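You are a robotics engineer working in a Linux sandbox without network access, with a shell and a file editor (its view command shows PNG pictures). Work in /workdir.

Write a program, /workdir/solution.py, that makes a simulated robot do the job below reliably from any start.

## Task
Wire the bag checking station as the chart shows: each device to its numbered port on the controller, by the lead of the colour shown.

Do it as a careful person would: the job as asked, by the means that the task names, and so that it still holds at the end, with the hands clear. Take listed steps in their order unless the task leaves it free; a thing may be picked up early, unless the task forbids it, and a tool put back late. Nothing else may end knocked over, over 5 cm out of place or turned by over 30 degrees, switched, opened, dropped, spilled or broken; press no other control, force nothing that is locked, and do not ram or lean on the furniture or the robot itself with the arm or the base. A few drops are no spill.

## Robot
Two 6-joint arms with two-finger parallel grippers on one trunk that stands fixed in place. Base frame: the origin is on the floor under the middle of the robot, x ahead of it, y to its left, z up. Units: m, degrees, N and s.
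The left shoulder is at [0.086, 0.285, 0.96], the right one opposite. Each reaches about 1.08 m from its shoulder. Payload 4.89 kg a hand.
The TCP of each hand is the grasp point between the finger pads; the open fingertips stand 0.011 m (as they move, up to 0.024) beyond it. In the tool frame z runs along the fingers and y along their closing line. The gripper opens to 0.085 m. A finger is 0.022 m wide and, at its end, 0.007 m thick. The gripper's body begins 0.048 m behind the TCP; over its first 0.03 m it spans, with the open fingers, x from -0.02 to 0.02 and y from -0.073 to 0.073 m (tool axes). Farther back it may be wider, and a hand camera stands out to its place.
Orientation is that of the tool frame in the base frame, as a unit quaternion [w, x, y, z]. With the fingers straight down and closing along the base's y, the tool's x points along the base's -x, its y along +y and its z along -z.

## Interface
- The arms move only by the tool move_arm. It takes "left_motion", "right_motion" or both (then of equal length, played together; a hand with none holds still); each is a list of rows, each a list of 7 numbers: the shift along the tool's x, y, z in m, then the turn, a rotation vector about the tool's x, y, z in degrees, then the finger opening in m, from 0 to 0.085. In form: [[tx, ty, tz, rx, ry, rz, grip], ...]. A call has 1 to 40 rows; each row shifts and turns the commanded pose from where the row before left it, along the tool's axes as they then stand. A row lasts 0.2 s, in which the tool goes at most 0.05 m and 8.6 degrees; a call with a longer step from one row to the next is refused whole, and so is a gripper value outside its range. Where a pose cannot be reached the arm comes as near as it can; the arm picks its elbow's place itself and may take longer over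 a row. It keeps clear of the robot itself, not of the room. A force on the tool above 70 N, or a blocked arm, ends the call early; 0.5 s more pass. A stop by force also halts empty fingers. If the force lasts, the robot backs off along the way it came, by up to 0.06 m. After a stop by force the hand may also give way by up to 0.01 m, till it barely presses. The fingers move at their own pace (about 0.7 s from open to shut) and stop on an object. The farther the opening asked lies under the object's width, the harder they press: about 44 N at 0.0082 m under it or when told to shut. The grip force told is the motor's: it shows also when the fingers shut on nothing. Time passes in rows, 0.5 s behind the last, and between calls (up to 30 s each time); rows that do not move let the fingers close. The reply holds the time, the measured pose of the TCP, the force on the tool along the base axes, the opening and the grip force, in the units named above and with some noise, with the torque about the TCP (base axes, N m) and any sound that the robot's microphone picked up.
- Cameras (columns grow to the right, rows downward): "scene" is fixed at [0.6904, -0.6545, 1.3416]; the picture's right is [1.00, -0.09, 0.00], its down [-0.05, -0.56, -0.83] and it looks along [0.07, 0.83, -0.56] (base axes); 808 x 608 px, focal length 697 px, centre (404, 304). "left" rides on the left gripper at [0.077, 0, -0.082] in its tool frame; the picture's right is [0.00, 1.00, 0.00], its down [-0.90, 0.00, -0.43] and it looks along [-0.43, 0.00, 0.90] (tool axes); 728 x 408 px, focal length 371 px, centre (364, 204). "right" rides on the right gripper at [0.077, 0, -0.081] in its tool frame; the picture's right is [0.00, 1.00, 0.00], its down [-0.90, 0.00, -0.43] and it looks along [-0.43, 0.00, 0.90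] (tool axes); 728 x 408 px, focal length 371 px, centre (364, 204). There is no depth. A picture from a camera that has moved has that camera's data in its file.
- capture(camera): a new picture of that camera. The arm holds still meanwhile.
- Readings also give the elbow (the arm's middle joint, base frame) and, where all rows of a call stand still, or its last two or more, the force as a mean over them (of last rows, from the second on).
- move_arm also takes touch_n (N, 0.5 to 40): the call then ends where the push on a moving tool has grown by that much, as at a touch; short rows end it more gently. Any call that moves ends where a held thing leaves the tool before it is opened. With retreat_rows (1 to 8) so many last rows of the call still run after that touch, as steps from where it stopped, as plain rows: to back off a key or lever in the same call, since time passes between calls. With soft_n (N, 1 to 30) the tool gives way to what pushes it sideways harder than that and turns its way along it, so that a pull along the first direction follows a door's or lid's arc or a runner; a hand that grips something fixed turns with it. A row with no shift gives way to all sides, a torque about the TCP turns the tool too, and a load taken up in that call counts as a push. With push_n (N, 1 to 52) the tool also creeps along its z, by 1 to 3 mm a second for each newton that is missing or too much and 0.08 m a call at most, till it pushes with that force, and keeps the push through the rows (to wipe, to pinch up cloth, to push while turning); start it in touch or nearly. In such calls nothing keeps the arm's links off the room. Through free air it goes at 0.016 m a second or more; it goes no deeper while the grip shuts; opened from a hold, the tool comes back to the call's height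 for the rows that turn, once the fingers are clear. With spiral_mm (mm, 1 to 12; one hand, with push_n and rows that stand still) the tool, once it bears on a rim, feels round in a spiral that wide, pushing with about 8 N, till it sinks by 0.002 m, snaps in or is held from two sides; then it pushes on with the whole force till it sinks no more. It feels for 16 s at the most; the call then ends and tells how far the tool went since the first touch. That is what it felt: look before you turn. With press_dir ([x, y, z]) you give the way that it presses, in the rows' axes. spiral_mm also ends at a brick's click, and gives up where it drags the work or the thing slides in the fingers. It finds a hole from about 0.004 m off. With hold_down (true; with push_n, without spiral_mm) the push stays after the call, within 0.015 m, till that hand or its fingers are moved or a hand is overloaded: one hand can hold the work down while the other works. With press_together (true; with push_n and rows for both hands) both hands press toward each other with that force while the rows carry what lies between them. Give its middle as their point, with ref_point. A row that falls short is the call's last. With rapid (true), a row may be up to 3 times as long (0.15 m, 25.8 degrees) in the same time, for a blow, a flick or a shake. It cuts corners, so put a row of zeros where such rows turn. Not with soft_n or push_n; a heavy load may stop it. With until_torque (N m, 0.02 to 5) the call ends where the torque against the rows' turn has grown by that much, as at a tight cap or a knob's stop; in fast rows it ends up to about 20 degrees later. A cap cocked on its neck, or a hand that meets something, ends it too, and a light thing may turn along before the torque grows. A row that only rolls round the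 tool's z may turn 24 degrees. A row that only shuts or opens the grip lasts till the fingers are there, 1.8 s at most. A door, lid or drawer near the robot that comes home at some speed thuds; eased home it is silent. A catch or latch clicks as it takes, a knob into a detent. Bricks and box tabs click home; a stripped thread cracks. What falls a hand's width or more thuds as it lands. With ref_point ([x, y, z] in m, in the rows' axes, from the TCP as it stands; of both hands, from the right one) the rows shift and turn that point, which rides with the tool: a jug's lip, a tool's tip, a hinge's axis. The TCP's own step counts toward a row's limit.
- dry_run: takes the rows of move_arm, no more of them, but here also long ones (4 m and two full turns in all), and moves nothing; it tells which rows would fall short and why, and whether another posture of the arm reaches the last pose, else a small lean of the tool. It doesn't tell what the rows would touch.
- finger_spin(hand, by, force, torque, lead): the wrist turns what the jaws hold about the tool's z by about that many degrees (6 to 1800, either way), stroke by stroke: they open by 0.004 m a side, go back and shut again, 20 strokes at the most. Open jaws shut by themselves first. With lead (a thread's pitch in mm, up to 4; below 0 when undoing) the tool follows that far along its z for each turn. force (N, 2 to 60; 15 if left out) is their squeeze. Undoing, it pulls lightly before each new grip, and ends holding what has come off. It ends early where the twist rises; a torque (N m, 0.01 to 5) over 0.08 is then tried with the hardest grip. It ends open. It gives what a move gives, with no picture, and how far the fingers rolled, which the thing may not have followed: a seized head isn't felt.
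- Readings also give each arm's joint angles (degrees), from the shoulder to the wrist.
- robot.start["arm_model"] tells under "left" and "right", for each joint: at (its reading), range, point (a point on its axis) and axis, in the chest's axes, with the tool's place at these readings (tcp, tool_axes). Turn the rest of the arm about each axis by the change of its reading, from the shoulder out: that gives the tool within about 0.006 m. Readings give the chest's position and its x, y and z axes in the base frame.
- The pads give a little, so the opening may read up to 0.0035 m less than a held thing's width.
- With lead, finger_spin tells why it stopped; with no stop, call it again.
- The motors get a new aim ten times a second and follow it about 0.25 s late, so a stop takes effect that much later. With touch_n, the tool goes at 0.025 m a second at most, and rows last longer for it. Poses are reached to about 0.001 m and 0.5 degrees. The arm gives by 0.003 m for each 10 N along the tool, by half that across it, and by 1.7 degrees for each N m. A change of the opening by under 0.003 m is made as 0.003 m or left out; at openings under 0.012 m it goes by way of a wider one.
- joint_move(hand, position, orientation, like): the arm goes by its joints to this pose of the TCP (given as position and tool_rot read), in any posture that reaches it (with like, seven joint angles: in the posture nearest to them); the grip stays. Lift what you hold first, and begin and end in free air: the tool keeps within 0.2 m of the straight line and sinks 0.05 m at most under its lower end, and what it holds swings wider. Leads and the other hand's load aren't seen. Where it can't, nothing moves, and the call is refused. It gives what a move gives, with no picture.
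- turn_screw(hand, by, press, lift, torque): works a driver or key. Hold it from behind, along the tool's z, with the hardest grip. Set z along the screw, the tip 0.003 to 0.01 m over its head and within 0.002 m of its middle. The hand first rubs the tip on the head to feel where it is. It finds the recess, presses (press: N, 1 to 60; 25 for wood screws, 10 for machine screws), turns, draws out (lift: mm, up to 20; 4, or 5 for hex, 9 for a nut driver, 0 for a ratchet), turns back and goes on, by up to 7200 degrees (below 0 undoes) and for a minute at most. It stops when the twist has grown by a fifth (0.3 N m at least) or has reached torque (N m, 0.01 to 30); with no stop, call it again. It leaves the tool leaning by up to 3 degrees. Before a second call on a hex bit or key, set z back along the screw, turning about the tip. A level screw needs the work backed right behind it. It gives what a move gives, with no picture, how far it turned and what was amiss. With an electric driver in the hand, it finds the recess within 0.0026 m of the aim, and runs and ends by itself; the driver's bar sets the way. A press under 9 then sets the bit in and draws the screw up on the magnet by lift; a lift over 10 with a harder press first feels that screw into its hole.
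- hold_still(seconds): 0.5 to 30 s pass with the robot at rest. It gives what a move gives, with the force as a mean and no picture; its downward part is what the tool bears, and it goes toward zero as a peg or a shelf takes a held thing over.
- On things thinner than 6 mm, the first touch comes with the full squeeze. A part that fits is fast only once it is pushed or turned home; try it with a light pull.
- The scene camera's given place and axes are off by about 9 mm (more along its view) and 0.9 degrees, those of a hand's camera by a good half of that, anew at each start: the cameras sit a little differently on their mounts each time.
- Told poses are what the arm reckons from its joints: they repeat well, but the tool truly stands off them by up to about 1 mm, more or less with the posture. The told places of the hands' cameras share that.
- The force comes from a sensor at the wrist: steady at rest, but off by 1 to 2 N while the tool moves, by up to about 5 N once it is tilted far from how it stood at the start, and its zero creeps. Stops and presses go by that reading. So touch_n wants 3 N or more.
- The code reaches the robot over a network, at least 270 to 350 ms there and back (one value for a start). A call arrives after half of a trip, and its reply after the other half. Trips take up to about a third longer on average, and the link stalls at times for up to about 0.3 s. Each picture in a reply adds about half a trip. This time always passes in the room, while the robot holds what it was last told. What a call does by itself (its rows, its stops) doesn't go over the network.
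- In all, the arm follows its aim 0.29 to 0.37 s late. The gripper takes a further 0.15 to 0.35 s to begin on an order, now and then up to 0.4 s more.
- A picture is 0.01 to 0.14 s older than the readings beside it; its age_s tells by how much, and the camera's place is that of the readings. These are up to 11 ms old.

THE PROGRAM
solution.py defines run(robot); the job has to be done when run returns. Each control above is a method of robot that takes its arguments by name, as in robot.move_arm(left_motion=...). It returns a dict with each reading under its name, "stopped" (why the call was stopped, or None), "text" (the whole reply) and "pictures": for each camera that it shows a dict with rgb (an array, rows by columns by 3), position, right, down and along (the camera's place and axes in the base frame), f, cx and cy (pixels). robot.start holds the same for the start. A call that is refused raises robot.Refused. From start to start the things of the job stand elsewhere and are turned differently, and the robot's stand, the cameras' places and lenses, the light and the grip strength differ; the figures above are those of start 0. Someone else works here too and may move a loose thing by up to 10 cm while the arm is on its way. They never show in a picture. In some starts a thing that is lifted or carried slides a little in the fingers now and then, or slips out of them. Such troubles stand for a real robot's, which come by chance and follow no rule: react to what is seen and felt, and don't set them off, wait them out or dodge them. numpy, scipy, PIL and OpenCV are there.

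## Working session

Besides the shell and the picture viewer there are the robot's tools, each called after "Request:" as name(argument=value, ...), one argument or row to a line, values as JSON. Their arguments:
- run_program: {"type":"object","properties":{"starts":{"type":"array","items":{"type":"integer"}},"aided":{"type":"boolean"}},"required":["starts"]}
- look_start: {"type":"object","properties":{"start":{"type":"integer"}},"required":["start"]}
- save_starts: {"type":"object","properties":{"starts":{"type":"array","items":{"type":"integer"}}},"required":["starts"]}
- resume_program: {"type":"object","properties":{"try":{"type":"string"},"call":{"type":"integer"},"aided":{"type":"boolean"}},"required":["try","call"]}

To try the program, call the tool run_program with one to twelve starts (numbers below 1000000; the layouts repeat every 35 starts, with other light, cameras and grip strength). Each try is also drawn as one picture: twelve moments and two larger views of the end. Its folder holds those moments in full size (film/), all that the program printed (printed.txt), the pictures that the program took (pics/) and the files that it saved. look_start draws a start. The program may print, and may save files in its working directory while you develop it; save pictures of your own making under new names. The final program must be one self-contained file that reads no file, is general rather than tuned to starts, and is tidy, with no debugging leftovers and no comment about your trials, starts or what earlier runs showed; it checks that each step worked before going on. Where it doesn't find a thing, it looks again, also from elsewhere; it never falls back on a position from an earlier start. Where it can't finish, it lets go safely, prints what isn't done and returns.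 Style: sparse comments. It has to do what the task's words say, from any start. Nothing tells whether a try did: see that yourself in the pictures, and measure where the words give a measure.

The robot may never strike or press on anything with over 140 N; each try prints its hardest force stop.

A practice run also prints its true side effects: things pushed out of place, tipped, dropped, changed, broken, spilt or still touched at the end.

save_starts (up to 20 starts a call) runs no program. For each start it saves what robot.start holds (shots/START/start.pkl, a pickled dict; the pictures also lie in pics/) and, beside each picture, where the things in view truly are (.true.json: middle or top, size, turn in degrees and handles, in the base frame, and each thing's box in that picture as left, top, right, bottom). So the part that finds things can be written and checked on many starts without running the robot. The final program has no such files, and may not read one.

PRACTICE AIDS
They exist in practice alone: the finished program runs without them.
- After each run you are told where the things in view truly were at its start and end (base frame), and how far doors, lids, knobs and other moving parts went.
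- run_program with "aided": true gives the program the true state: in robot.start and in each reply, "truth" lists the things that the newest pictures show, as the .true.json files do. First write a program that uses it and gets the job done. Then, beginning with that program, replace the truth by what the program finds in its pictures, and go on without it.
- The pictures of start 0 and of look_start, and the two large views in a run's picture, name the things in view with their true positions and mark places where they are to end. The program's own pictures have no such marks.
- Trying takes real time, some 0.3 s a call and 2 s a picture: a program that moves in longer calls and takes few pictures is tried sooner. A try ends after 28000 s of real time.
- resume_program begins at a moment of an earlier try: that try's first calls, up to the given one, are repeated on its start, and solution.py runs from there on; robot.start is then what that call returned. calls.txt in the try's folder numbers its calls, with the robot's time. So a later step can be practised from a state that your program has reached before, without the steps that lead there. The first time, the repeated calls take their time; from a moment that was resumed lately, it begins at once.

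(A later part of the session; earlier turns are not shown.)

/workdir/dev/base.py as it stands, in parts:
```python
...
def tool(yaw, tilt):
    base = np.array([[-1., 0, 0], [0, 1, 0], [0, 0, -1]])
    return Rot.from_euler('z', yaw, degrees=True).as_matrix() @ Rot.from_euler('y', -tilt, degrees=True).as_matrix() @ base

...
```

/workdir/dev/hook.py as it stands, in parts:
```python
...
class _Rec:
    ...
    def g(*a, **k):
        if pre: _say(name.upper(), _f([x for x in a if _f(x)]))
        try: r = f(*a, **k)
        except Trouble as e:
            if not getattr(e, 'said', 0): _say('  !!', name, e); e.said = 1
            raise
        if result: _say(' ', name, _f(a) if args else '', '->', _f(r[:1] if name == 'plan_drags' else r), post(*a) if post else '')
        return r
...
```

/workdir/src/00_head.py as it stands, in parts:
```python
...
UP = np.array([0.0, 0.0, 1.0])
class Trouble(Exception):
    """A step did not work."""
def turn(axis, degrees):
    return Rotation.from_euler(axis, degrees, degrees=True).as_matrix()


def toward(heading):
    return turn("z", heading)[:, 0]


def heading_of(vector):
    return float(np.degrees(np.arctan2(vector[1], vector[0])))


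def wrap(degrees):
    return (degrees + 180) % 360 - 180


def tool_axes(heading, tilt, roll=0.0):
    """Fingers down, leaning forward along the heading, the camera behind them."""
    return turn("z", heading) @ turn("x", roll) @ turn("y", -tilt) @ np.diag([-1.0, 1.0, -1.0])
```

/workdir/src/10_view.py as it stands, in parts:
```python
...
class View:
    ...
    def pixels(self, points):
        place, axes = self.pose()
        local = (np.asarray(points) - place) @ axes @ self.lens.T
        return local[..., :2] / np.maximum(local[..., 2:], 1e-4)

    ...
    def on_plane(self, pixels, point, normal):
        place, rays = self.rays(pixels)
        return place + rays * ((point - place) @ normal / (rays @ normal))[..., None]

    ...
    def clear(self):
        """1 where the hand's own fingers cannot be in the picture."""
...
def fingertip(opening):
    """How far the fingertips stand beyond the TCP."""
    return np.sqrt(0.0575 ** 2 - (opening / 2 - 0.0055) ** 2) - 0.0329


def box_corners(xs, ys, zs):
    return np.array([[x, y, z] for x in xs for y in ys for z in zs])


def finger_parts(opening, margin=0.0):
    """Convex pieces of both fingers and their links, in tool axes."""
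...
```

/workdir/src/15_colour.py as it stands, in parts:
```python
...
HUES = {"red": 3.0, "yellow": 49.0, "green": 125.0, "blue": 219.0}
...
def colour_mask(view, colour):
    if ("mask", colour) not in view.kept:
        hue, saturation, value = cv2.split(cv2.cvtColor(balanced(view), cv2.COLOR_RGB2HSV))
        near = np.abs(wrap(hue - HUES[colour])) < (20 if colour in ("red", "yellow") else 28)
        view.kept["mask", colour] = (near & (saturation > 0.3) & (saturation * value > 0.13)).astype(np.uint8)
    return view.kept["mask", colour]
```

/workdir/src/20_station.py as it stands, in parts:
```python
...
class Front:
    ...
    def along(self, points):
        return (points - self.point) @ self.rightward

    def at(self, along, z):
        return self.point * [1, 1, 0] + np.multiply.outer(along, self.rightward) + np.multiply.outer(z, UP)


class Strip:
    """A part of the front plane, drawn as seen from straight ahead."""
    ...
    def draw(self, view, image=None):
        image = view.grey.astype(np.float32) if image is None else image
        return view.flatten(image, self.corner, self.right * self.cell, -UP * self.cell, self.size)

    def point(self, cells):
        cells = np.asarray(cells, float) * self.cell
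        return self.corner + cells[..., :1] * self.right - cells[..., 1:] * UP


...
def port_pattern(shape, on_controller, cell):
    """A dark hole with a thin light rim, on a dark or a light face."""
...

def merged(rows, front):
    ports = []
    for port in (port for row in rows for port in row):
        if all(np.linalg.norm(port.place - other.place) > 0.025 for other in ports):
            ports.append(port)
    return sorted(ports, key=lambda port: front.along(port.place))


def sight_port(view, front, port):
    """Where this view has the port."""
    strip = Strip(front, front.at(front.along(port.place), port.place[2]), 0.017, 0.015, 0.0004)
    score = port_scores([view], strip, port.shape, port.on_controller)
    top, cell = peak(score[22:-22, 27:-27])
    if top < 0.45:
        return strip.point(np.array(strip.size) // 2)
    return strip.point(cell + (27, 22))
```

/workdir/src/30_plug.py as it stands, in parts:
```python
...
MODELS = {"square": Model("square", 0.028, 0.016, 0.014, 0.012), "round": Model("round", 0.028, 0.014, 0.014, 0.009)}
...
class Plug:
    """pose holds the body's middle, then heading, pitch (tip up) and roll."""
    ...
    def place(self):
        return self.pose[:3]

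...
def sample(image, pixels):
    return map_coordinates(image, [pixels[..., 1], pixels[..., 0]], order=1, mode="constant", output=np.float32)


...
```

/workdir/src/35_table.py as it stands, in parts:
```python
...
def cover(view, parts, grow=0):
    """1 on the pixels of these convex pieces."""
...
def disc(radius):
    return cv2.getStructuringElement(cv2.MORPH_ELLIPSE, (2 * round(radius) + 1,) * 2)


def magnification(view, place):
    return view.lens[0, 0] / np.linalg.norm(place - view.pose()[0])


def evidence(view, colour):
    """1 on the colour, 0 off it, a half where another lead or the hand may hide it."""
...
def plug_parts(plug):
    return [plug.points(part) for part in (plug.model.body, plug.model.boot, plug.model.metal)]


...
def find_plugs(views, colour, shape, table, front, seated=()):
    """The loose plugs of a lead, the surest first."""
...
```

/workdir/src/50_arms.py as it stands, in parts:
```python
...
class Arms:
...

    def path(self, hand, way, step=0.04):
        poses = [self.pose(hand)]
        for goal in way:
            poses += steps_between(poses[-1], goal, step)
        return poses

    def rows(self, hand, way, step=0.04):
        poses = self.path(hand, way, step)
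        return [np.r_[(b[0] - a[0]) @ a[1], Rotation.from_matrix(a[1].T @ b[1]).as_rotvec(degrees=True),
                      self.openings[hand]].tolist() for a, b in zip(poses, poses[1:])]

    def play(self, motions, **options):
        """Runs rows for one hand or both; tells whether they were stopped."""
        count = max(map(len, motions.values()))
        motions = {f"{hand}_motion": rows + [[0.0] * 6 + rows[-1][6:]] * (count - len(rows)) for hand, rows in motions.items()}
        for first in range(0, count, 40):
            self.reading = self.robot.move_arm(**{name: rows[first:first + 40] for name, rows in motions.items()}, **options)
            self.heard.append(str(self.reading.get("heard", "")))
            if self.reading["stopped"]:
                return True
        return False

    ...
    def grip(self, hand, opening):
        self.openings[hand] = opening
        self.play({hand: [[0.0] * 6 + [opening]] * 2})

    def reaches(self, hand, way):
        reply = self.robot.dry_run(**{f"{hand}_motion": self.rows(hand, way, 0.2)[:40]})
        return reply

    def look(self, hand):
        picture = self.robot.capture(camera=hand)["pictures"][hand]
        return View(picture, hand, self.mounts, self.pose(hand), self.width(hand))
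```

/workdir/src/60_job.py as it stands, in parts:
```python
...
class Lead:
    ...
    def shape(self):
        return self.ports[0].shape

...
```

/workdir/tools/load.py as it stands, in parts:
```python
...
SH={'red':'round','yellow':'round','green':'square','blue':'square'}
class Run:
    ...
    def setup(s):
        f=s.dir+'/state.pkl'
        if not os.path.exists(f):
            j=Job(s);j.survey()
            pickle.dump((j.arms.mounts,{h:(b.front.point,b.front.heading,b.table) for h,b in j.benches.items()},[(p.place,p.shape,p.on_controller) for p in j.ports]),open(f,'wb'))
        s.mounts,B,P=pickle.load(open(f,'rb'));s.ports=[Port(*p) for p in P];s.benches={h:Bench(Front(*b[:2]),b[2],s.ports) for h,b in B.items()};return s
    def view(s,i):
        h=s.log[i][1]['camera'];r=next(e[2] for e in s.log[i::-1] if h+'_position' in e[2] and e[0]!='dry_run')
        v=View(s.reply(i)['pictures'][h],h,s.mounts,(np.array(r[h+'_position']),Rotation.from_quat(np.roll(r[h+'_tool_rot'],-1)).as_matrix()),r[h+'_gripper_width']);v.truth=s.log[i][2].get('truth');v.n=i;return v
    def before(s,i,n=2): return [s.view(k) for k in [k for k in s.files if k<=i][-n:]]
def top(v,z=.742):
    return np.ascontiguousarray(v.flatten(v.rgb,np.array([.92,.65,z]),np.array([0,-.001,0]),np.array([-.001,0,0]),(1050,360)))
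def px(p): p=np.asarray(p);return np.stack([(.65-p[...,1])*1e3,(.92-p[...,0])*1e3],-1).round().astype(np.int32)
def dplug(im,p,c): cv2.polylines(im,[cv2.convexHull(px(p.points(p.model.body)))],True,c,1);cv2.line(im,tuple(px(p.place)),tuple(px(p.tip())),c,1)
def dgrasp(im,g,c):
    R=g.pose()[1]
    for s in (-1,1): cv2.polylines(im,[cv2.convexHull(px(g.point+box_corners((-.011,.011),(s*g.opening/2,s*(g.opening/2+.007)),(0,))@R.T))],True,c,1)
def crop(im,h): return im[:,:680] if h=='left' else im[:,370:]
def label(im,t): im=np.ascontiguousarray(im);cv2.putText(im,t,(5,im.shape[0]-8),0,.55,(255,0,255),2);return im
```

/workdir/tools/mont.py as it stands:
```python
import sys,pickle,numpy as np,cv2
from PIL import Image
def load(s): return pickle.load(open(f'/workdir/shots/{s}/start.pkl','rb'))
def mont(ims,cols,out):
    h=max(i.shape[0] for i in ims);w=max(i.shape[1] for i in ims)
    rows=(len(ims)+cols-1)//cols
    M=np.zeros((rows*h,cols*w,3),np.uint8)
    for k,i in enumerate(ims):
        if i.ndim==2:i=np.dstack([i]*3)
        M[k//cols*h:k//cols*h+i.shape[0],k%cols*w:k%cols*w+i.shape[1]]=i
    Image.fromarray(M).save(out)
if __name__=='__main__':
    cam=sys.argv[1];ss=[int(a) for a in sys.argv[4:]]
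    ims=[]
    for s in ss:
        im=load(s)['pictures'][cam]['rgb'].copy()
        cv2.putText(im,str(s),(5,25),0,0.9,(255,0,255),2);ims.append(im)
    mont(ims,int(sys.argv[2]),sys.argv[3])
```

```bash
cd /workdir; grep -n "INSERT right y" runs/014_start6/trace.txt | cut -c1-60; awk '/INSERT right y/{c++} c>=3 && c<=3' runs/014_start6/trace.txt | head -34 | cut -c1-150; cat > tools/lg2.py <<'E'
import pickle,sys,numpy as np
from scipy.spatial.transform import Rotation
np.set_printoptions(suppress=True,linewidth=200,precision=4)
run,h,a,b=sys.argv[1],sys.argv[2],int(sys.argv[3]),int(sys.argv[4])
L=pickle.load(open(f'/workdir/runs/{run}/log.pkl','rb'))
for i in range(a,b+1):
    n,kw,r=L[i]
    if n!='move_arm' or h+'_motion' not in kw: print(i,n);continue
    R=Rotation.from_quat(np.roll(r[h+'_tool_rot'],-1)).as_matrix();rows=np.array(kw[h+'_motion'])
    print(i,len(rows),(R@rows[:,:3].sum(0)*1e3).round(1),'->',np.array(r[h+'_position']),(Rotation.from_matrix(R@np.diag([-1,1,-1])).as_euler('ZYX',degrees=True)).round(2),r[h+'_wrist_force'],r[h+'_ft_torque'],r[h+'_gripper_width'],r.get('heard') or '',(r['stopped'] or '')[:60])
E
```

```text
142:191 INSERT right y(0.6990,0.0473,0.7476 h57 p-1 r0 f0.92
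159:213 INSERT right y(0.6582,0.0750,0.7477 h51 p-3 r-0 f0.9
182:243 INSERT right y(0.7756,0.1320,0.7476 h54 p-4 r0 f0.86
215:289 INSERT right y(0.7725,0.1340,0.7476 h54 p-3 r0 f0.85
243 INSERT right y(0.7756,0.1320,0.7476 h54 p-4 r0 f0.86) [-0.0019, -0.0, 0.0223] P(0.1347,0.7768)
244   fit_held  -> y(0.8442,0.1329,0.7761 h-0 p2 r-0 f0.80) 
244   sight_port  -> [0.8863, 0.1347, 0.7768] 
248   feel  -> False [0.8542 0.1365 0.7977] F[-5.4, -2.8, 0.2]
249   feel  -> False [0.8594 0.1365 0.7976] F[-21.1, -5.7, 0.3]
250   feel  -> False [0.8625 0.1365 0.7977] F[-22.2, -6.3, 0.7]
251   feel  -> False [0.8678 0.1348 0.7997] F[-15.9, -8.4, 3.3]
253   fit_held  -> y(0.8411,0.1346,0.7762 h-1 p-0 r-0 f0.86) 
253   sight_port  -> [0.8863, 0.1347, 0.7768] 
257   feel  -> False [0.8638 0.1349 0.7993] F[-3.3, -4.3, 0.9]
258   feel  -> False [0.868  0.135  0.7996] F[-21.2, -10.6, 3.2]
259   feel  -> False [0.8681 0.135  0.7996] F[-25.8, -9.1, 3.2]
260   feel  -> False [0.8681 0.135  0.7996] F[-25.6, -9.0, 3.5]
263   fit_held  -> y(0.8451,0.1332,0.7783 h-1 p-1 r-0 f0.85) 
263   sight_port  -> [0.8863, 0.1347, 0.7768] 
267   feel  -> False [0.8636 0.1373 0.7971] F[-5.5, -0.8, 0.5]
268   feel  -> False [0.8658 0.1375 0.7964] F[-24.4, -4.3, 1.7]
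269   feel  -> False [0.866  0.1374 0.7963] F[-24.2, -4.7, 0.7]
270   feel  -> False [0.8677 0.1372 0.7962] F[-24.0, -3.5, 0.8]
272   !! insert the plug did not click in
272 LET_GO right
274   feel  -> False [0.776  0.1375 0.77  ] F[0.8, -0.6, -0.2]
275   grip right 0.0259 -> None (0.026, 0.5)
276 STEP yellow
282   find_plugs  -> y(0.7725,0.1340,0.7476 h54 p-3 r0 f0.85) 
282   plan_grasp  -> G(0.771,0.132 h54 t20 w0.030 c0) 
282 PICK right y(0.7725,0.1340,0.7476 h54 p-3 r0 f0.85) G(0.771,0.132 h54 t20 w0.030 c0)
284   look_again  -> y(0.7725,0.1347,0.7474 h54 p-1 r0 f0.99) 
284   plan_grasp  -> G(0.771,0.133 h54 t20 w0.030 c0) 
286   feel  -> True [0.7667 0.1271 0.7668] F[1.2, 0.8, 1.3]
286   come_down  -> True -0.0000 
288   grip right 0.0000 -> None (0.0139, 30.4)
288 CARRY right y(0.7725,0.1340,0.7476 h54 p-3 r0 f0.85) [-0.0021, -0.0, 0.0227] P(0.1347,0.7768)
```

```bash
cd /workdir; python tools/lg2.py 014_start6 right 243 270; echo; python tools/lg2.py 014_start6 right 289 298; echo;  python tools/lg2.py 014_start0 right 279 287
```

```text
243 13 [63.3 -4.7 29.2] -> [0.833  0.1342 0.797 ] [ -0.02 -19.81   0.12] [0.7, -0.6, -0.1] [0.07, 0.1, 0.03] 0.0139  
244 capture
245 1 [15.8  1.9  0.6] -> [0.8485 0.1368 0.7979] [ -0.02 -18.19   0.12] [0.2, -1.0, -0.5] [0.14, 0.0, 0.04] 0.0139  
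246 1 [ 0.3 -0.7  0.1] -> [0.8494 0.1354 0.7979] [ -0.02 -18.19   0.12] [0.6, -0.1, -0.8] [0.02, 0.06, 0.0] 0.0139  
247 1 [-0.6  0.7  0.1] -> [0.8489 0.1366 0.7978] [ -0.02 -18.3    0.12] [0.2, -0.8, -0.7] [0.1, 0.0, 0.04] 0.0139  
248 8 [ 8.  -0.1 -0. ] -> [0.8542 0.1365 0.7977] [ -0.56 -17.95  -0.14] [-5.4, -2.8, 0.2] [-0.01, 0.15, -0.03] 0.0139  
249 4 [10.7 -0.  -0.2] -> [0.8594 0.1365 0.7976] [ -0.54 -17.02  -0.27] [-21.1, -5.7, 0.3] [-0.04, 0.51, -0.09] 0.0139  
250 2 [ 3.  0. -0.] -> [0.8625 0.1365 0.7977] [ -0.4  -17.02  -0.4 ] [-22.2, -6.3, 0.7] [-0.14, 0.58, -0.11] 0.0139  
251 2 [ 3. -0.  0.] -> [0.8678 0.1348 0.7997] [ -0.56 -17.72  -0.15] [-15.9, -8.4, 3.3] [-0.11, 0.37, -0.06] 0.0139  
252 7 [-32.8  -0.   -0.3] -> [0.8393 0.1361 0.798 ] [ -0.48 -18.3    0.08] [0.9, -0.5, -1.1] [0.09, 0.08, 0.03] 0.0139  
253 capture
254 1 [18.1  0.5  0.6] -> [0.8575 0.1374 0.7987] [ -0.02 -18.19   0.12] [0.8, -0.3, -0.5] [0.04, 0.08, 0.02] 0.0139  
255 1 [-0.1 -1.  -0.1] -> [0.8581 0.1363 0.7982] [  0.14 -18.64  -0.14] [0.6, -0.1, -0.8] [0.01, 0.05, 0.01] 0.0139  
256 1 [-0.7  0.1  0.4] -> [0.8571 0.1366 0.7982] [  0.14 -18.75  -0.14] [0.8, -0.2, -0.7] [0.02, 0.07, 0.02] 0.0139  
257 8 [ 8.  -0.1 -0. ] -> [0.8638 0.1349 0.7993] [ -0.22 -18.64  -0.08] [-3.3, -4.3, 0.9] [-0.04, 0.14, -0.06] 0.0139  
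258 4 [ 9.6  0.  -0.1] -> [0.868  0.135  0.7996] [ -0.06 -17.83  -0.34] [-21.2, -10.6, 3.2] [-0.21, 0.48, -0.13] 0.0139  
259 2 [ 3. -0. -0.] -> [0.8681 0.135  0.7996] [ -0.06 -17.72  -0.34] [-25.8, -9.1, 3.2] [-0.2, 0.52, -0.1] 0.0139  
260 2 [ 3. -0.  0.] -> [0.8681 0.135  0.7996] [ -0.06 -17.72  -0.34] [-25.6, -9.0, 3.5] [-0.22, 0.59, -0.11] 0.0139  
261 5 [-24.4   0.   -0.5] -> [0.8511 0.1346 0.7982] [ -0.3  -18.89   0.4 ] [1.1, -0.1, 0.0] [0.02, 0.15, 0.02] 0.0139  
262 2 [-7.4  0.4  1.5] -> [0.844  0.1349 0.7992] [  0.06 -17.61  -0.36] [1.0, 0.0, -0.7] [0.02, 0.1, 0.02] 0.0139  
263 capture
264 1 [13.8  1.9 -1.1] -> [0.8575 0.1366 0.798 ] [  0.04 -19.23  -0.24] [0.7, 0.0, -0.7] [0.0, 0.07, 0.02] 0.0139  
265 1 [ 0.3  0.1 -0.3] -> [0.8577 0.1367 0.7982] [  0.1  -18.64  -0.6 ] [0.5, -0.5, -0.9] [0.08, 0.04, 0.04] 0.0139  
266 1 [ 0.1  0.  -0.5] -> [0.8576 0.1366 0.7972] [ -0.56 -18.64  -0.14] [0.6, -0.4, -0.7] [0.06, 0.06, 0.04] 0.0139  
267 8 [ 8.  0. -0.] -> [0.8636 0.1373 0.7971] [ -0.44 -18.53  -0.16] [-5.5, -0.8, 0.5] [0.02, 0.14, 0.01] 0.0139  
268 4 [10.3 -0.  -0.1] -> [0.8658 0.1375 0.7964] [ -0.26 -17.72  -0.54] [-24.4, -4.3, 1.7] [-0.14, 0.45, -0.1] 0.0139  
269 2 [ 3. -0.  0.] -> [0.866  0.1374 0.7963] [ -0.26 -17.72  -0.54] [-24.2, -4.7, 0.7] [-0.05, 0.46, -0.07] 0.0139  
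270 2 [3. 0. 0.] -> [0.8677 0.1372 0.7962] [ -0.06 -17.95  -0.34] [-24.0, -3.5, 0.8] [0.05, 0.5, 0.01] 0.0139  

289 13 [65.4 -7.7 29.4] -> [0.833  0.1345 0.7971] [  0.2  -20.04   0.2 ] [1.2, -0.2, -0.7] [0.03, 0.13, 0.03] 0.0139  
290 capture
291 1 [14.8  1.5  0.9] -> [0.8475 0.1362 0.7974] [ -0.26 -17.94   0.16] [0.8, -0.5, -1.2] [0.06, 0.07, 0.03] 0.0139  
292 1 [ 0.3 -0.1  1.2] -> [0.8485 0.1358 0.7991] [ -0.26 -17.94   0.16] [0.9, -0.4, -1.1] [0.06, 0.08, 0.03] 0.0139  
293 1 [-0.7  0.3 -0.5] -> [0.8478 0.1372 0.7991] [  0.34 -18.53   0.06] [1.0, -0.4, -0.8] [0.05, 0.09, 0.02] 0.0139  
294 8 [ 8. -0. -0.] -> [0.8538 0.1364 0.7992] [  0.12 -18.42  -0.02] [-4.5, -3.0, 0.5] [-0.01, 0.01, -0.05] 0.0139  
295 4 [ 9.9 -0.  -0.1] -> [0.8627 0.1347 0.7993] [  0.06 -18.06  -0.36] [-8.2, -6.9, 1.1] [-0.14, 0.25, -0.16] 0.0139 snap 
296 2 [0. 0. 0.] -> [0.8628 0.1347 0.7993] [  0.06 -18.06  -0.36] [0.7, -0.3, -1.1] [0.04, 0.06, 0.03] 0.0257  
297 4 [-47.2  -0.8 111.1] -> [0.8179 0.1356 0.9106] [ -0.16 -18.42   0.26] [0.6, -0.1, -1.1] [0.02, 0.04, 0.01] 0.0257  
298 move_arm

279 capture
280 1 [10.8  1.1  3.7] -> [0.8431 0.1354 0.8009] [  0.05 -15.98  -0.35] [-0.4, -1.3, -0.3] [0.16, -0.07, 0.01] 0.014  
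281 1 [0.6 0.1 0.1] -> [0.8441 0.1359 0.801 ] [ -0.17 -16.1    0.37] [-0.2, -1.4, 0.0] [0.2, -0.02, 0.03] 0.014  
282 1 [-0.4 -0.4  0. ] -> [0.844  0.1351 0.8013] [  0.03 -16.44  -0.24] [-0.7, -1.5, 0.2] [0.21, -0.07, 0.04] 0.014  
283 9 [ 8. -0. -0.] -> [0.8518 0.1355 0.8015] [  0.02 -16.33  -0.12] [-1.9, -1.3, 0.1] [0.13, -0.05, 0.01] 0.014  
284 3 [ 7.8 -0.  -0.1] -> [0.8561 0.1354 0.8017] [  0.03 -15.74  -0.24] [-12.1, -3.0, 1.7] [0.11, 0.12, -0.03] 0.014  
285 1 [ 3. -0.  0.] -> [0.859  0.1354 0.8014] [  0.03 -15.74  -0.24] [-14.2, -3.1, 0.8] [0.08, 0.15, -0.05] 0.014  
286 1 [ 3. -0.  0.] -> [0.8609 0.1356 0.8014] [  0.03 -15.74  -0.24] [-17.2, -4.2, 1.9] [0.02, 0.2, -0.1] 0.014 snap 
287 2 [0. 0. 0.] -> [0.8609 0.1357 0.8014] [ -0.07 -15.63  -0.34] [-0.7, -1.0, 0.1] [0.12, -0.09, 0.0] 0.0265  
```

```bash
cd /workdir; cat > tools/t_sight.py <<'E'
exec(open('/workdir/tools/load.py').read())
ims=[]
for a in sys.argv[1:]:
    run,n=a.split(':');R=Run(run).setup();v=R.view(int(n));b=R.benches[v.hand]
    im=v.rgb.copy();cs,_=cv2.findContours(1-v.clear(),cv2.RETR_LIST,cv2.CHAIN_APPROX_NONE);cv2.drawContours(im,cs,-1,(0,255,255),1)
    port=min(R.ports,key=lambda p:abs(p.place[1]-v.tool[0][1]));cv2.circle(im,tuple(v.pixels(port.place).round().astype(int)),1,(255,0,255),-1)
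    ims.append(label(cv2.resize(im[100:400,214:514],None,fx=2,fy=2,interpolation=cv2.INTER_CUBIC),a))
mont(ims,3,'/workdir/view/a.png')
E
python tools/t_sight.py 014_start6:244 014_start0:66 014_start0:244
```

```text
(no output)
```

View /workdir/view/a.png

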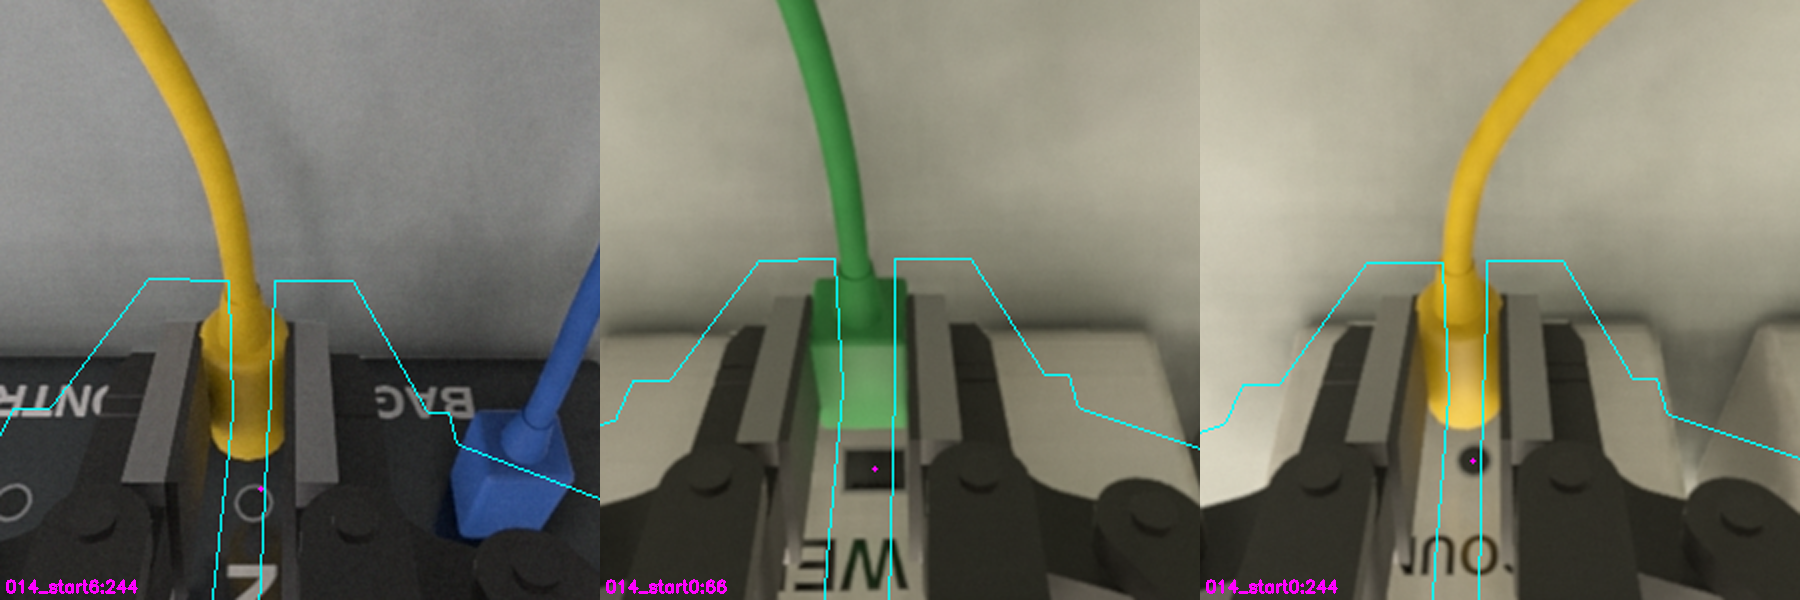

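```bash
cd /workdir; python - <<'E'
import re
p='src/20_station.py';s=open(p).read()
i=s.index('\n\ndef merged')
s=s[:i].rstrip('\n')+'''


def merged(rows, front):
    ports = []
    for port in (port for row in rows for port in row):
        if all(np.linalg.norm(port.place - other.place) > 0.025 for other in ports):
            ports.append(port)
    return sorted(ports, key=lambda port: front.along(port.place))


def sight_port(view, front, port):
    """Where the port shows between the fingers; else where the survey had it."""
    surveyed = front.at(front.along(port.place), port.place[2])
    pattern = port_pattern(port.shape, port.on_controller, 0.00025)[8:-8, 10:-10]
    strip = Strip(front, surveyed, *(np.array(pattern.shape[::-1]) // 2 * 0.00025 + 0.005), 0.00025)
    score, cell = peak(cv2.matchTemplate(strip.draw(view), pattern, cv2.TM_CCOEFF_NORMED))
    return strip.point(cell + np.array(pattern.shape[::-1]) // 2) if score > 0.45 else surveyed
'''
open(p,'w').write(s)
E
cat > tools/t_sight.py <<'E'
exec(open('/workdir/tools/load.py').read())
ims=[];_peak=peak;sc=[0]
def peak(s): r=_peak(s);sc[0]=r[0];return r
for run in sys.argv[1:]:
    R=Run(run).setup();seen=set()
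    for l in open(R.dir+'/trace.txt'):
        if 'sight_port' not in l: continue
        v=R.view(int(l.split()[0]));b=R.benches[v.hand];im=v.rgb.copy()
        port=min(R.ports,key=lambda p:abs(p.place[1]-v.tool[0][1]))
        if port in seen: continue
        seen.add(port);h=sight_port(v,b.front,port);c=v.pixels(h);x,y=c.round().astype(int)
        im=cv2.resize(im[y-40:y+40,x-40:x+40],None,fx=3,fy=3,interpolation=cv2.INTER_CUBIC);cv2.circle(im,tuple(((c-[x-40,y-40]+.5)*3).astype(int)),2,(255,0,255),-1)
        ims.append(label(im,f'{sc[0]:.2f} {(h-port.place)[1]*1e3:.1f} {(h-port.place)[2]*1e3:.1f}'))
mont(ims,7,'/workdir/view/a.png')
E
sed -i "s/Bench(Front(\*b\[:2\]),b\[2\],s.ports)/Bench(Front(*b[:2]),b[2],s.ports,*([Linkage(s.start,h)] if 'Linkage' in globals() else []))/" tools/load.py
python tools/t_sight.py 011_start1 011_start6 011_start9 014_start0 014_start6
```

```text
(no output)
```

View /workdir/view/a.png

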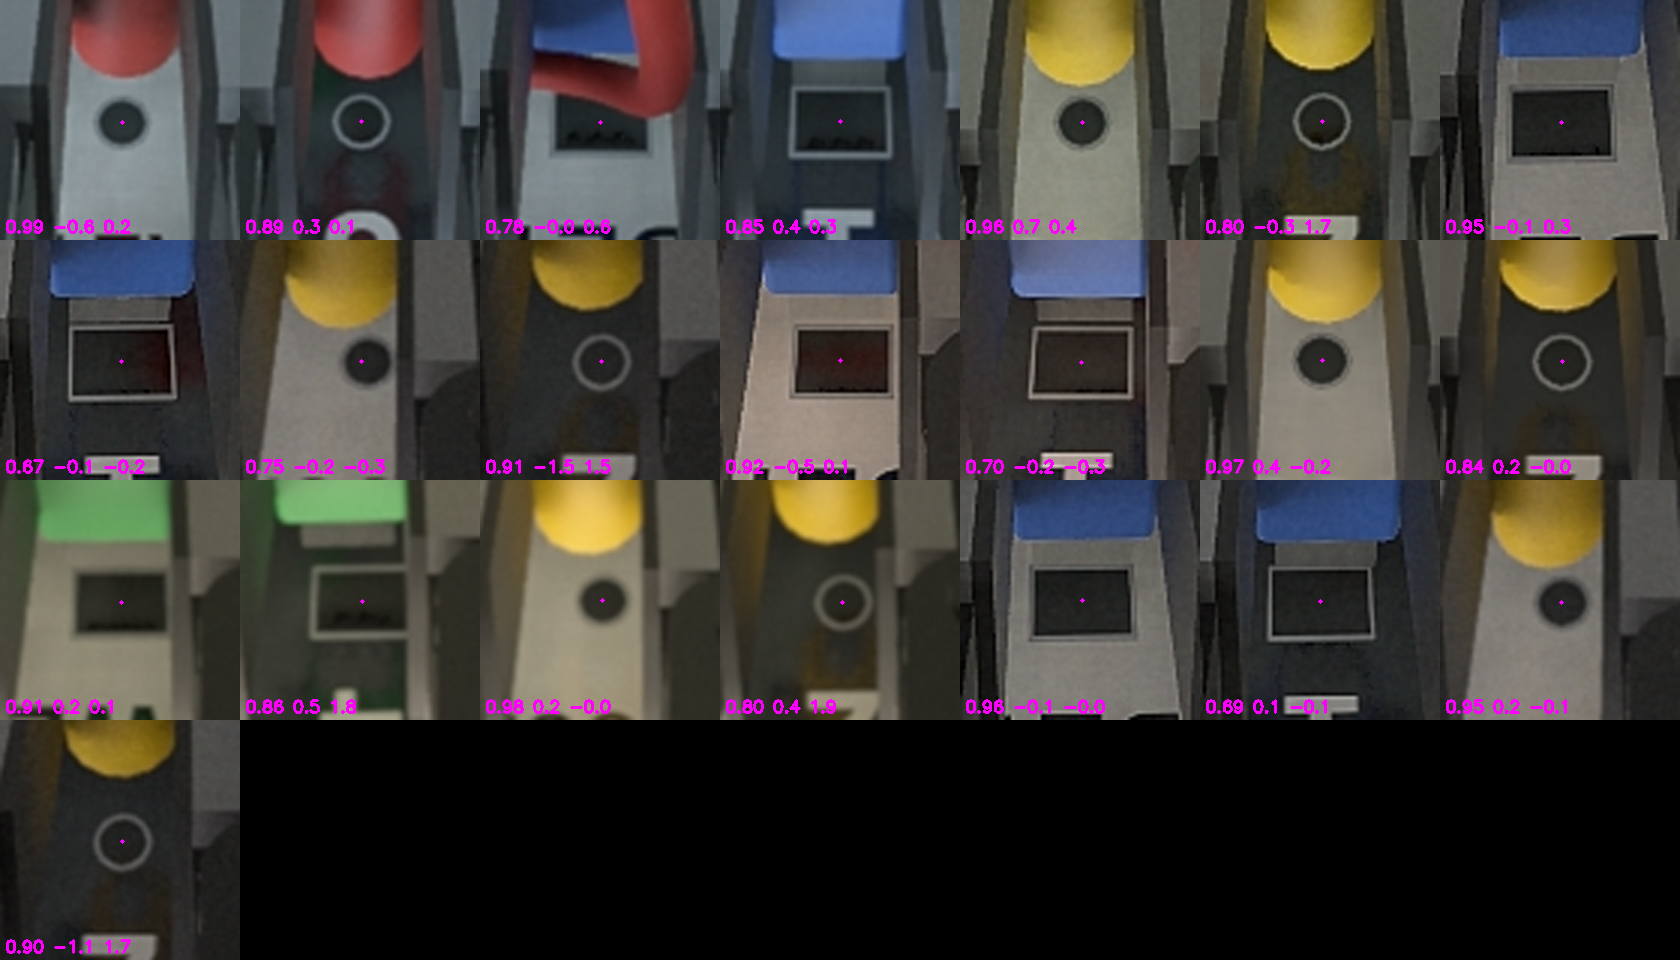

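```bash
cd /workdir; cp -r src /tmp/src_014; cat > src/40_plan.py <<'E'

# ---------------------------------------------------------------- planning

TILT = 20.0
# How far behind the front each tier of the station begins, and its height.
TIERS = ((0.0, 0.09), (0.008, 0.145), (0.022, 0.17))
# The free room to the left and to the right of the outermost ports, and before the boxes.
SIDE_ROOM = (0.17, 0.25)
TABLE_DEPTH = 0.28


@cache
def hand_points(opening):
    """Points all over the hand, in tool axes."""
    parts = finger_parts(opening) + [box_corners((-0.038, 0.038), (-0.03, 0.03), (-0.07, -0.15)),
                                     box_corners((-0.02, 0.02), (-0.045, 0.045), (-0.07, -0.15)),
                                     box_corners((-0.062, -0.03), (-0.022, 0.022), (-0.076, -0.125)),
                                     box_corners((0.055, 0.1), (-0.03, 0.03), (-0.065, -0.115))]
    points = np.vstack([np.linspace(a, b, 6) for part in parts for a, b in combinations(part, 2)])
    return points[np.unique(np.round(points / 0.004), axis=0, return_index=True)[1]]


class Linkage:
    """An arm's joints, to tell beforehand how it would stand."""

    def __init__(self, start, hand):
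        model, chest, axes = start["arm_model"][hand], np.array(start["chest position"]), np.array(start["chest axes"])
        real = np.ptp(model["range"], axis=1) > 0
        self.home, self.range = np.radians(model["at"])[real], np.radians(model["range"])[real]
        self.points, self.axes = chest + np.array(model["point"])[real] @ axes, np.array(model["axis"])[real] @ axes
        self.tool = chest + np.array(model["tcp"]) @ axes, (np.array(model["tool_axes"]) @ axes).T

    def stand(self, angles):
        turned, shift, points, axes = np.eye(3), np.zeros(3), [], []
        for angle, point, axis in zip(angles - self.home, self.points, self.axes):
            points.append(turned @ point + shift)
            axes.append(turned @ axis)
            turned = turned @ cv2.Rodrigues(axis * angle)[0]
            shift = points[-1] - turned @ point
        return np.array(points), np.array(axes), (turned @ self.tool[0] + shift, turned @ self.tool[1])

    def solve(self, pose, angles):
        """The joint angles for a pose, sought from the given ones; None where it is out of reach."""
        for _ in range(25):
            points, axes, (place, tool) = self.stand(angles)
            miss = np.r_[pose[0] - place, cv2.Rodrigues(pose[1] @ tool.T)[0].ravel()]
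            if np.linalg.norm(miss) < 0.002:
                return angles if np.all((angles > self.range[:, 0] + 0.12) & (angles < self.range[:, 1] - 0.12)) else None
            slopes = np.c_[np.cross(axes, place - points), axes]
            step = slopes @ np.linalg.solve(slopes.T @ slopes + 1e-4 * np.eye(6), miss)
            angles = angles + step * min(1.0, 0.35 / np.abs(step).max())
        return None


@dataclass
class Bench:
    """The station as one hand knows it."""
    front: Front
    table: float
    ports: list
    arm: Linkage

    def at(self, along, gap, height):
        return self.front.at(along, self.table + height) - gap * self.front.inward

    def beside(self, points):
        """How far points lie out beyond the leftmost and the rightmost port."""
        along = self.front.along(points)
        return np.array([self.front.along(self.ports[0].place) - np.min(along), np.max(along) - self.front.along(self.ports[-1].place)])

    def room(self, pose, opening):
        """How far the hand in this pose stays from the boxes, the plugs in them and what stands beside them."""
        points = pose[0] + hand_points(round(opening, 3)) @ pose[1].T
        gap, height = self.front.gap(points), points[:, 2] - self.table
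        rooms = [np.hypot(np.maximum(gap + back, 0), np.maximum(height - top, 0)).min() for back, top in TIERS]
        for port in self.ports:
            if port.seated:
                aside = np.hypot(self.front.along(points) - self.front.along(port.place), points[:, 2] - port.place[2])
                rooms.append(np.hypot(np.maximum(aside - 0.009, 0), np.maximum(gap - 0.035, 0)).min())
        return min(*rooms, *(SIDE_ROOM - self.beside(points)))

    def allows(self, poses, opening, spare=0.0):
        """Whether hand and arm get through these poses with this much to spare."""
        if min(self.room(pose, opening) for pose in poses) <= spare:
            return False
        angles = self.arm.home
        for pose in poses:
            angles = self.arm.solve(pose, angles)
            if angles is None or min(SIDE_ROOM - self.beside(self.arm.stand(angles)[0])) < 0.045 + spare:
                return False
        return True

    def seat(self, port, colour):
        """The plug as it sits when it is home."""
        middle = self.front.at(self.front.along(port.place), port.place[2]) - self.front.inward * MODELS[port.shape].length / 2
        return Plug(colour, port.shape, np.r_[middle, self.front.heading, 0, 0])


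def any_lead(view):
    if "any lead" not in view.kept:
        view.kept["any lead"] = np.max([colour_mask(view, colour) for colour in HUES], 0)
    return view.kept["any lead"]


class Clutter:
    """Tells where cords and plugs may be, leaving out the given pieces."""

    def __init__(self, views, place, left_out=(), colours=HUES, margin=0.0015):
        self.maps = []
        for view in views:
            scale = magnification(view, place)
            leads = np.max([colour_mask(view, colour) for colour in colours], 0) & ~cover(view, left_out, 0.002 * scale)
            bare = view.clear() & ~cv2.dilate(any_lead(view), disc(margin * scale))
            self.maps.append((view, cv2.dilate(leads, disc(margin * scale)), bare))

    def taken(self, points):
        shown, ruled_out = np.zeros((2, len(points)), bool)
        for view, leads, bare in self.maps:
            pixels = view.pixels(points)
            shown |= sample(leads, pixels) > 0.5
            ruled_out |= sample(bare, pixels) > 0.5
        return shown & ~ruled_out


@dataclass
class Grasp:
    """point is where the middle between the fingertips goes."""
    point: np.ndarray
    heading: float
    tilt: float
    opening: float
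    crowding: float = 0.0

    def pose(self, back=0.0):
        axes = tool_axes(self.heading, self.tilt)
        return self.point - axes[:, 2] * (fingertip(self.opening) + back), axes

    def fits(self, bench, spare):
        return bench.allows([self.pose(0.05), self.pose()], self.opening, spare)

    def swept(self, left, right):
        """Points that the fingers pass as they come down and shut on a thing reaching this far to each side."""
        outer = self.opening / 2 + 0.007
        across = np.r_[np.arange(-outer, -right, 0.0015), np.arange(outer, left, -0.0015)]
        local = box_corners(np.linspace(-0.011, 0.011, 9), across, np.arange(0, -0.045, -0.002))
        return self.point + local @ self.pose()[1].T


def plug_grasp(plug, play=0.008, shift=0.0):
    """A hold from which the plug can be pushed in, with this play on each side of it."""
    return Grasp(plug.place + turn("z", plug.heading) @ [-0.002, shift, -0.002], plug.heading, TILT, plug.model.width + 2 * play)


def plan_grasp(bench, views, plug, spare):
    """The least crowded way to take the plug, if there is room for one."""
    clutter, half = Clutter(views, plug.place, plug_parts(plug)[:2]), plug.model.width / 2
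    over = plug.points(box_corners(np.arange(-0.012, 0.027, 0.002), (-0.002, 0.002), (0.006, 0.009, 0.012)))
    grasps = []
    for play, shift in ((0.008, 0), (0.006, 0), (0.006, 0.003), (0.006, -0.003), (0.004, 0), (0.004, 0.0015), (0.004, -0.0015)):
        grasp = plug_grasp(plug, play, shift)
        if grasp.fits(bench, spare):
            grasp.crowding = clutter.taken(np.vstack([grasp.swept(half - shift + 0.002, half + shift + 0.002), over])).sum()
            grasps.append(grasp)
    return min(grasps, key=lambda grasp: max(grasp.crowding, 3), default=None)


def trace_cord(view, plug, table):
    """Points along the plug's cord, 5 mm apart, as it would lie on the table."""
    level = cv2.GaussianBlur(evidence(view, plug.colour), (0, 0), 1.0)
    start = view.pixels(plug.points([-plug.model.length / 2 - 0.011, 0, 0]))
    points, heading, unseen = [view.on_plane(start, UP * (table + 0.002), UP)], plug.heading + 180, 0
    bends = np.arange(-48.0, 49.0, 4.0)
    ways = np.array([toward(bend) for bend in bends])
    while len(points) < 160 and unseen < 5:
        ahead = points[-1] + np.multiply.outer([0.003, 0.005, 0.007, 0.009, 0.012], ways @ turn("z", heading).T)
        levels = sample(level, view.pixels(ahead))
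        best = np.argmax(gaussian_filter1d(levels.mean(0), 1.5) - 0.15 * (bends / 48) ** 2)
        if levels[:, best].mean() < -0.2:
            break
        unseen = unseen + 1 if levels[1, best] < 0.1 else 0
        heading += bends[best]
        points.append(ahead[1, best])
    return np.array(points[:len(points) - unseen])


@dataclass
class Site:
    """A place on a cord: how much cord runs to the plug, how much of that is slack, and the ways to pinch it."""
    place: np.ndarray
    length: float
    slack: float
    pinches: list
    cost: float


def cord_sites(bench, views, plug, cord, tried):
    """Where the cord lies on the table and can be pinched."""
    sites = []
    for k in range(4, len(cord) - 2, 2):
        stretch = cord[k - 2:k + 3]
        if bench.front.gap(cord[k]) > TABLE_DEPTH - 0.015 or any(
                sample(evidence(view, plug.colour), view.pixels(stretch)).mean() < -0.1 for view in views):
            continue
        along, pinches = heading_of(stretch[-1] - stretch[0]), []
        for tilt, heading in product((0.0, 15.0, 30.0), sorted((along, wrap(along + 180)), key=abs)):
            point = cord[k] + 0.0075 * (tilt > 0) * toward(heading) + (0.011 * np.sin(np.radians(tilt)) - 0.0015) * UP
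            pinch = Grasp(point, heading, tilt, 0.016)
            if bench.room(pinch.pose(), pinch.opening) > 0.006:
                pinches.append(pinch)
        if pinches:
            own = [point + box_corners(*[(-0.003, 0.003)] * 3) for point in cord[max(0, k - 8):k + 9]]
            crowding = Clutter(views, cord[k], own, margin=0.001).taken(pinches[0].swept(0.003, 0.003)).sum()
            slack = 0.005 * k - np.linalg.norm(cord[k] - cord[0])
            again = sum(np.linalg.norm((cord[k] - point)[:2]) < 0.02 for point in tried)
            cost = 0.005 * k + 2 * slack + 0.004 * min(crowding, 100) + 0.3 * again + 0.001 * pinches[0].tilt
            sites.append(Site(cord[k], 0.005 * k, slack, pinches, cost))
    chosen = []
    for site in sorted(sites, key=lambda site: site.cost):
        if len(chosen) < 4 and all(abs(site.length - other.length) > 0.025 for other in chosen):
            site.pinches = [pinch for pinch in site.pinches if pinch.fits(bench, 0.005)]
            chosen += [site] * bool(site.pinches)
    return chosen


@dataclass
class Drag:
    """The pinched cord is lifted, swung round its plug and drawn away from it."""
    plug: Plug
    site: Site
    swing: float
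    draw: float
    pinch: Grasp = None

    @property
    def arm(self):
        return (self.site.place - self.plug.place) * [1, 1, 0]

    def shift(self, swing, draw):
        return turn("z", swing) @ self.arm * (1 + draw / np.linalg.norm(self.arm)) - self.arm

    def end(self):
        return self.site.place + self.shift(self.swing, self.draw + self.site.slack / 2)

    def way(self, pose):
        lift, draw = np.clip(0.35 * self.site.length, 0.015, 0.09), self.draw + self.site.slack / 2
        short = lift ** 2 / (2 * np.linalg.norm(self.arm))
        stages = [(0, 0, 0.012), *((swing, -short, lift) for swing in np.linspace(0, self.swing, 4)),
                  (self.swing, draw - short, lift), (self.swing, draw, 0.015)]
        return [(self.site.place + self.shift(swing, out) + turn("z", swing) @ (pose[0] - self.site.place) + up * UP,
                 turn("z", swing) @ pose[1]) for swing, out, up in stages]

    def landed(self, part=1.0):
        """The plug afterwards, if it makes this part of the turn."""
        way = turn("z", self.swing) @ self.arm / np.linalg.norm(self.arm)
        trailing = wrap(heading_of(-self.arm) - self.plug.heading) * min(1.0, self.site.length / 0.15)
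        heading = wrap(self.plug.heading + part * (self.swing + trailing))
        return Plug(self.plug.colour, self.plug.shape, np.r_[self.plug.place + self.draw * way, heading, 0, 0])


def plan_drag(bench, views, plug, tried, anchor):
    """The best way to draw a plug by its cord to where it can be taken.

    anchor is the port that holds the lead's other end, and a length that the lead is sure to have."""
    cord = max((trace_cord(view, plug, bench.table) for view in views), key=len)
    others = Clutter(views, plug.place, colours=[colour for colour in HUES if colour != plug.colour], margin=0.004)
    own = Clutter(views, plug.place, plug_parts(plug) + [point + box_corners(*[(-0.003, 0.003)] * 3) for point in cord[:24]],
                  [plug.colour], 0.004)
    around = box_corners(np.arange(-0.02, 0.031, 0.005), np.arange(-0.025, 0.026, 0.005), (-0.005,))
    drags = []
    for site, swing, draw in product(cord_sites(bench, views, plug, cord, tried), np.arange(-90, 91, 15.0), (0.03, 0.05, 0.07, 0.09, 0.12)):
        drag = Drag(plug, site, swing, draw)
        end, landed, floppy = drag.end(), drag.landed(), min(1.0, site.length / 0.2)
        if bench.front.gap(end) > TABLE_DEPTH + 0.01:
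            continue
        if anchor and np.linalg.norm(end - anchor[0]) > max(max(anchor[1], 0.005 * len(cord) - 0.05) - site.length,
                                                            np.linalg.norm(site.place - anchor[0])):
            continue
        rooms = [bench.room(plug_grasp(drag.landed(part)).pose(), 0.032) for part in (1.0, 1.0 - 0.6 * floppy)]
        cost = (site.cost + 0.5 * np.linalg.norm(end - site.place) + 0.003 * floppy * max(0.0, abs(swing) - 45)
                + 12 * max(0.0, 0.03 - rooms[0]) + 12 * max(0.0, 0.015 - rooms[1])
                + 0.004 * max(0.0, abs(landed.heading) - 100) + 8 * max(0.0, bench.front.gap(landed.place) - TABLE_DEPTH + 0.06)
                + others.taken(landed.points(around)).mean() + (1 - floppy) * own.taken(landed.points(around)).mean())
        drags.append((cost, drag))
    for _, drag in sorted(drags, key=lambda item: item[0]):
        for drag.pinch in drag.site.pinches:
            if bench.allows(drag.way(drag.pinch.pose()), drag.pinch.opening, 0.004):
                return drag
    return None
E
python - <<'E'
p='/workdir/src/50_arms.py';s=open(p).read()
a=s.index("    def reaches");b=s.index("    def look(")
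s=s[:a]+s[b:]
s=s.replace('''            self.reading = self.robot.move_arm(**{name: rows[first:first + 40] for name, rows in motions.items()}, **options)
''','''            try:
                self.reading = self.robot.move_arm(**{name: rows[first:first + 40] for name, rows in motions.items()}, **options)
            except self.robot.Refused as refusal:
                raise Trouble(f"a move was refused: {refusal}") from None
''')
s=s.replace('''    def path(self''','''    def force(self, hand):
        return np.array(self.reading[f"{hand}_wrist_force"])

    def path(self''')
s=s.replace('''        self.openings[hand] = opening
''','''        self.openings[hand] = min(opening, 0.085)
''').replace("[[0.0] * 6 + [opening]] * 2","[[0.0] * 6 + [self.openings[hand]]] * 2")
open(p,'w').write(s)
E
cat > tools/t_plan.py <<'E'
exec(open('/workdir/tools/load.py').read())
ims=[]
for a in sys.argv[1:]:
    run,n,col=a.split(':');R=Run(run).setup();vs=R.before(int(n),3);vs=[vs[1],vs[0],vs[2]];h=vs[0].hand;b=R.benches[h];t0=time.time()
    if abs(b.table-.7405)>.003: b.table=.7405
    im=top(vs[0])
    p=min(find_plugs(vs,col,SH[col],b.table,b.front),key=lambda p:b.front.gap(p.place))
    dplug(im,p,(255,255,255));g=plan_grasp(b,vs,p,.006)
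    if g: dgrasp(im,g,(0,0,0) if g.crowding<=20 else (255,0,255))
    c=max((trace_cord(v,p,b.table) for v in vs),key=len);cv2.polylines(im,[px(c)],False,(0,255,255),1)
    C=cord_sites(b,vs,p,c,[])
    D=plan_drag(b,vs,p,[],None)
    print(a,g and g.crowding,len(c),[(round(s.length,3),round(float(s.cost),2)) for s in C],D and (round(D.site.length,3),round(D.pinch.heading),D.pinch.tilt,float(D.swing),D.draw),round(time.time()-t0,1))
    if D: dgrasp(im,D.pinch,(255,255,0));dplug(im,D.landed(),(255,128,0));cv2.polylines(im,[px([w[0]+w[1][:,2]*.024 for w in D.way(D.pinch.pose())])],False,(255,128,0),1)
    ims+=[label(crop(im,h),a)]
mont(ims,2,'/workdir/view/a.png')
E
grep -h -m3 -n "STEP" runs/014_start{1,6,9}/trace.txt | head; for r in 1 6 9; do grep -E "STEP|find_plugs" runs/014_start$r/trace.txt | cut -c1-22 | tr '\n' ';' | cut -c1-900; echo; done
```

```text
10: 43 STEP green
10: 43 STEP green
16: 49 STEP green
22: 55 STEP green
10: 43 STEP green
 43   find_plugs  -> b; 43   find_plugs  -> y; 43   find_plugs  -> r; 43   find_plugs  -> g; 43 STEP green; 49   find_plugs  -> g;

 43   find_plugs  -> b; 43   find_plugs  -> y; 43   find_plugs  -> r; 43   find_plugs  -> g; 43 STEP green; 49   find_plugs  -> g; 49 STEP green; 55   find_plugs  -> g; 55 STEP green; 61   find_plugs  -> g; 61 STEP green; 67   find_plugs  -> g; 67 STEP green; 73   find_plugs  -> g; 73 STEP green; 79   find_plugs  -> g; 79 STEP red; 86   find_plugs  -> r; 96 STEP red;102   find_plugs  -> r;103 STEP red;109   find_plugs  -> r;110 STEP red;116   find_plugs  -> r;117 STEP red;123   find_plugs  -> r;124 STEP red;130   find_plugs  -> r;131 STEP blue;137   find_plugs  -> b;155 STEP blue;161   find_plugs  -> b;177 STEP yellow;184   find_plugs  -> y;199 STEP yellow;205   find_plugs  -> y;228 STEP yellow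;234   find_plugs  -> y;276 STEP yellow;282   find_plugs  -> y;

 43   find_plugs  -> b; 43   find_plugs  -> y; 43   find_plugs  -> r; 43   find_plugs  -> g; 43 STEP green; 49   find_plugs  -> g;
```

```bash
cd /workdir; python tools/t_plan.py 014_start0:104:red 014_start0:218:yellow 014_start1:49:green 014_start6:49:green 014_start6:86:red 014_start9:49:green
```

```text
014_start0:104:red None 121 [(0.3, 0.39), (0.33, 0.49), (0.36, 0.64), (0.39, 0.79)] (0.3, 18, 30.0, 45.0, 0.03) 1.2
014_start0:218:yellow 404 130 [(0.07, 0.11), (0.12, 0.12), (0.15, 0.15), (0.18, 0.18)] (0.07, 69, 0.0, 30.0, 0.09) 1.2
014_start1:49:green None 98 [(0.23, 0.29), (0.43, 1.2), (0.46, 1.68)] (0.23, -2, 30.0, -30.0, 0.12) 0.9
014_start6:49:green None 98 [(0.22, 0.27), (0.25, 0.38), (0.47, 1.71)] (0.22, 10, 30.0, -30.0, 0.12) 0.8
014_start6:86:red None 122 [(0.29, 0.35), (0.32, 0.44), (0.35, 0.56), (0.57, 1.73)] (0.29, -5, 30.0, 45.0, 0.05) 1.1
014_start9:49:green None 98 [(0.24, 0.33), (0.27, 0.47), (0.3, 0.6), (0.33, 0.73)] (0.24, -21, 30.0, -30.0, 0.05) 1.1
```

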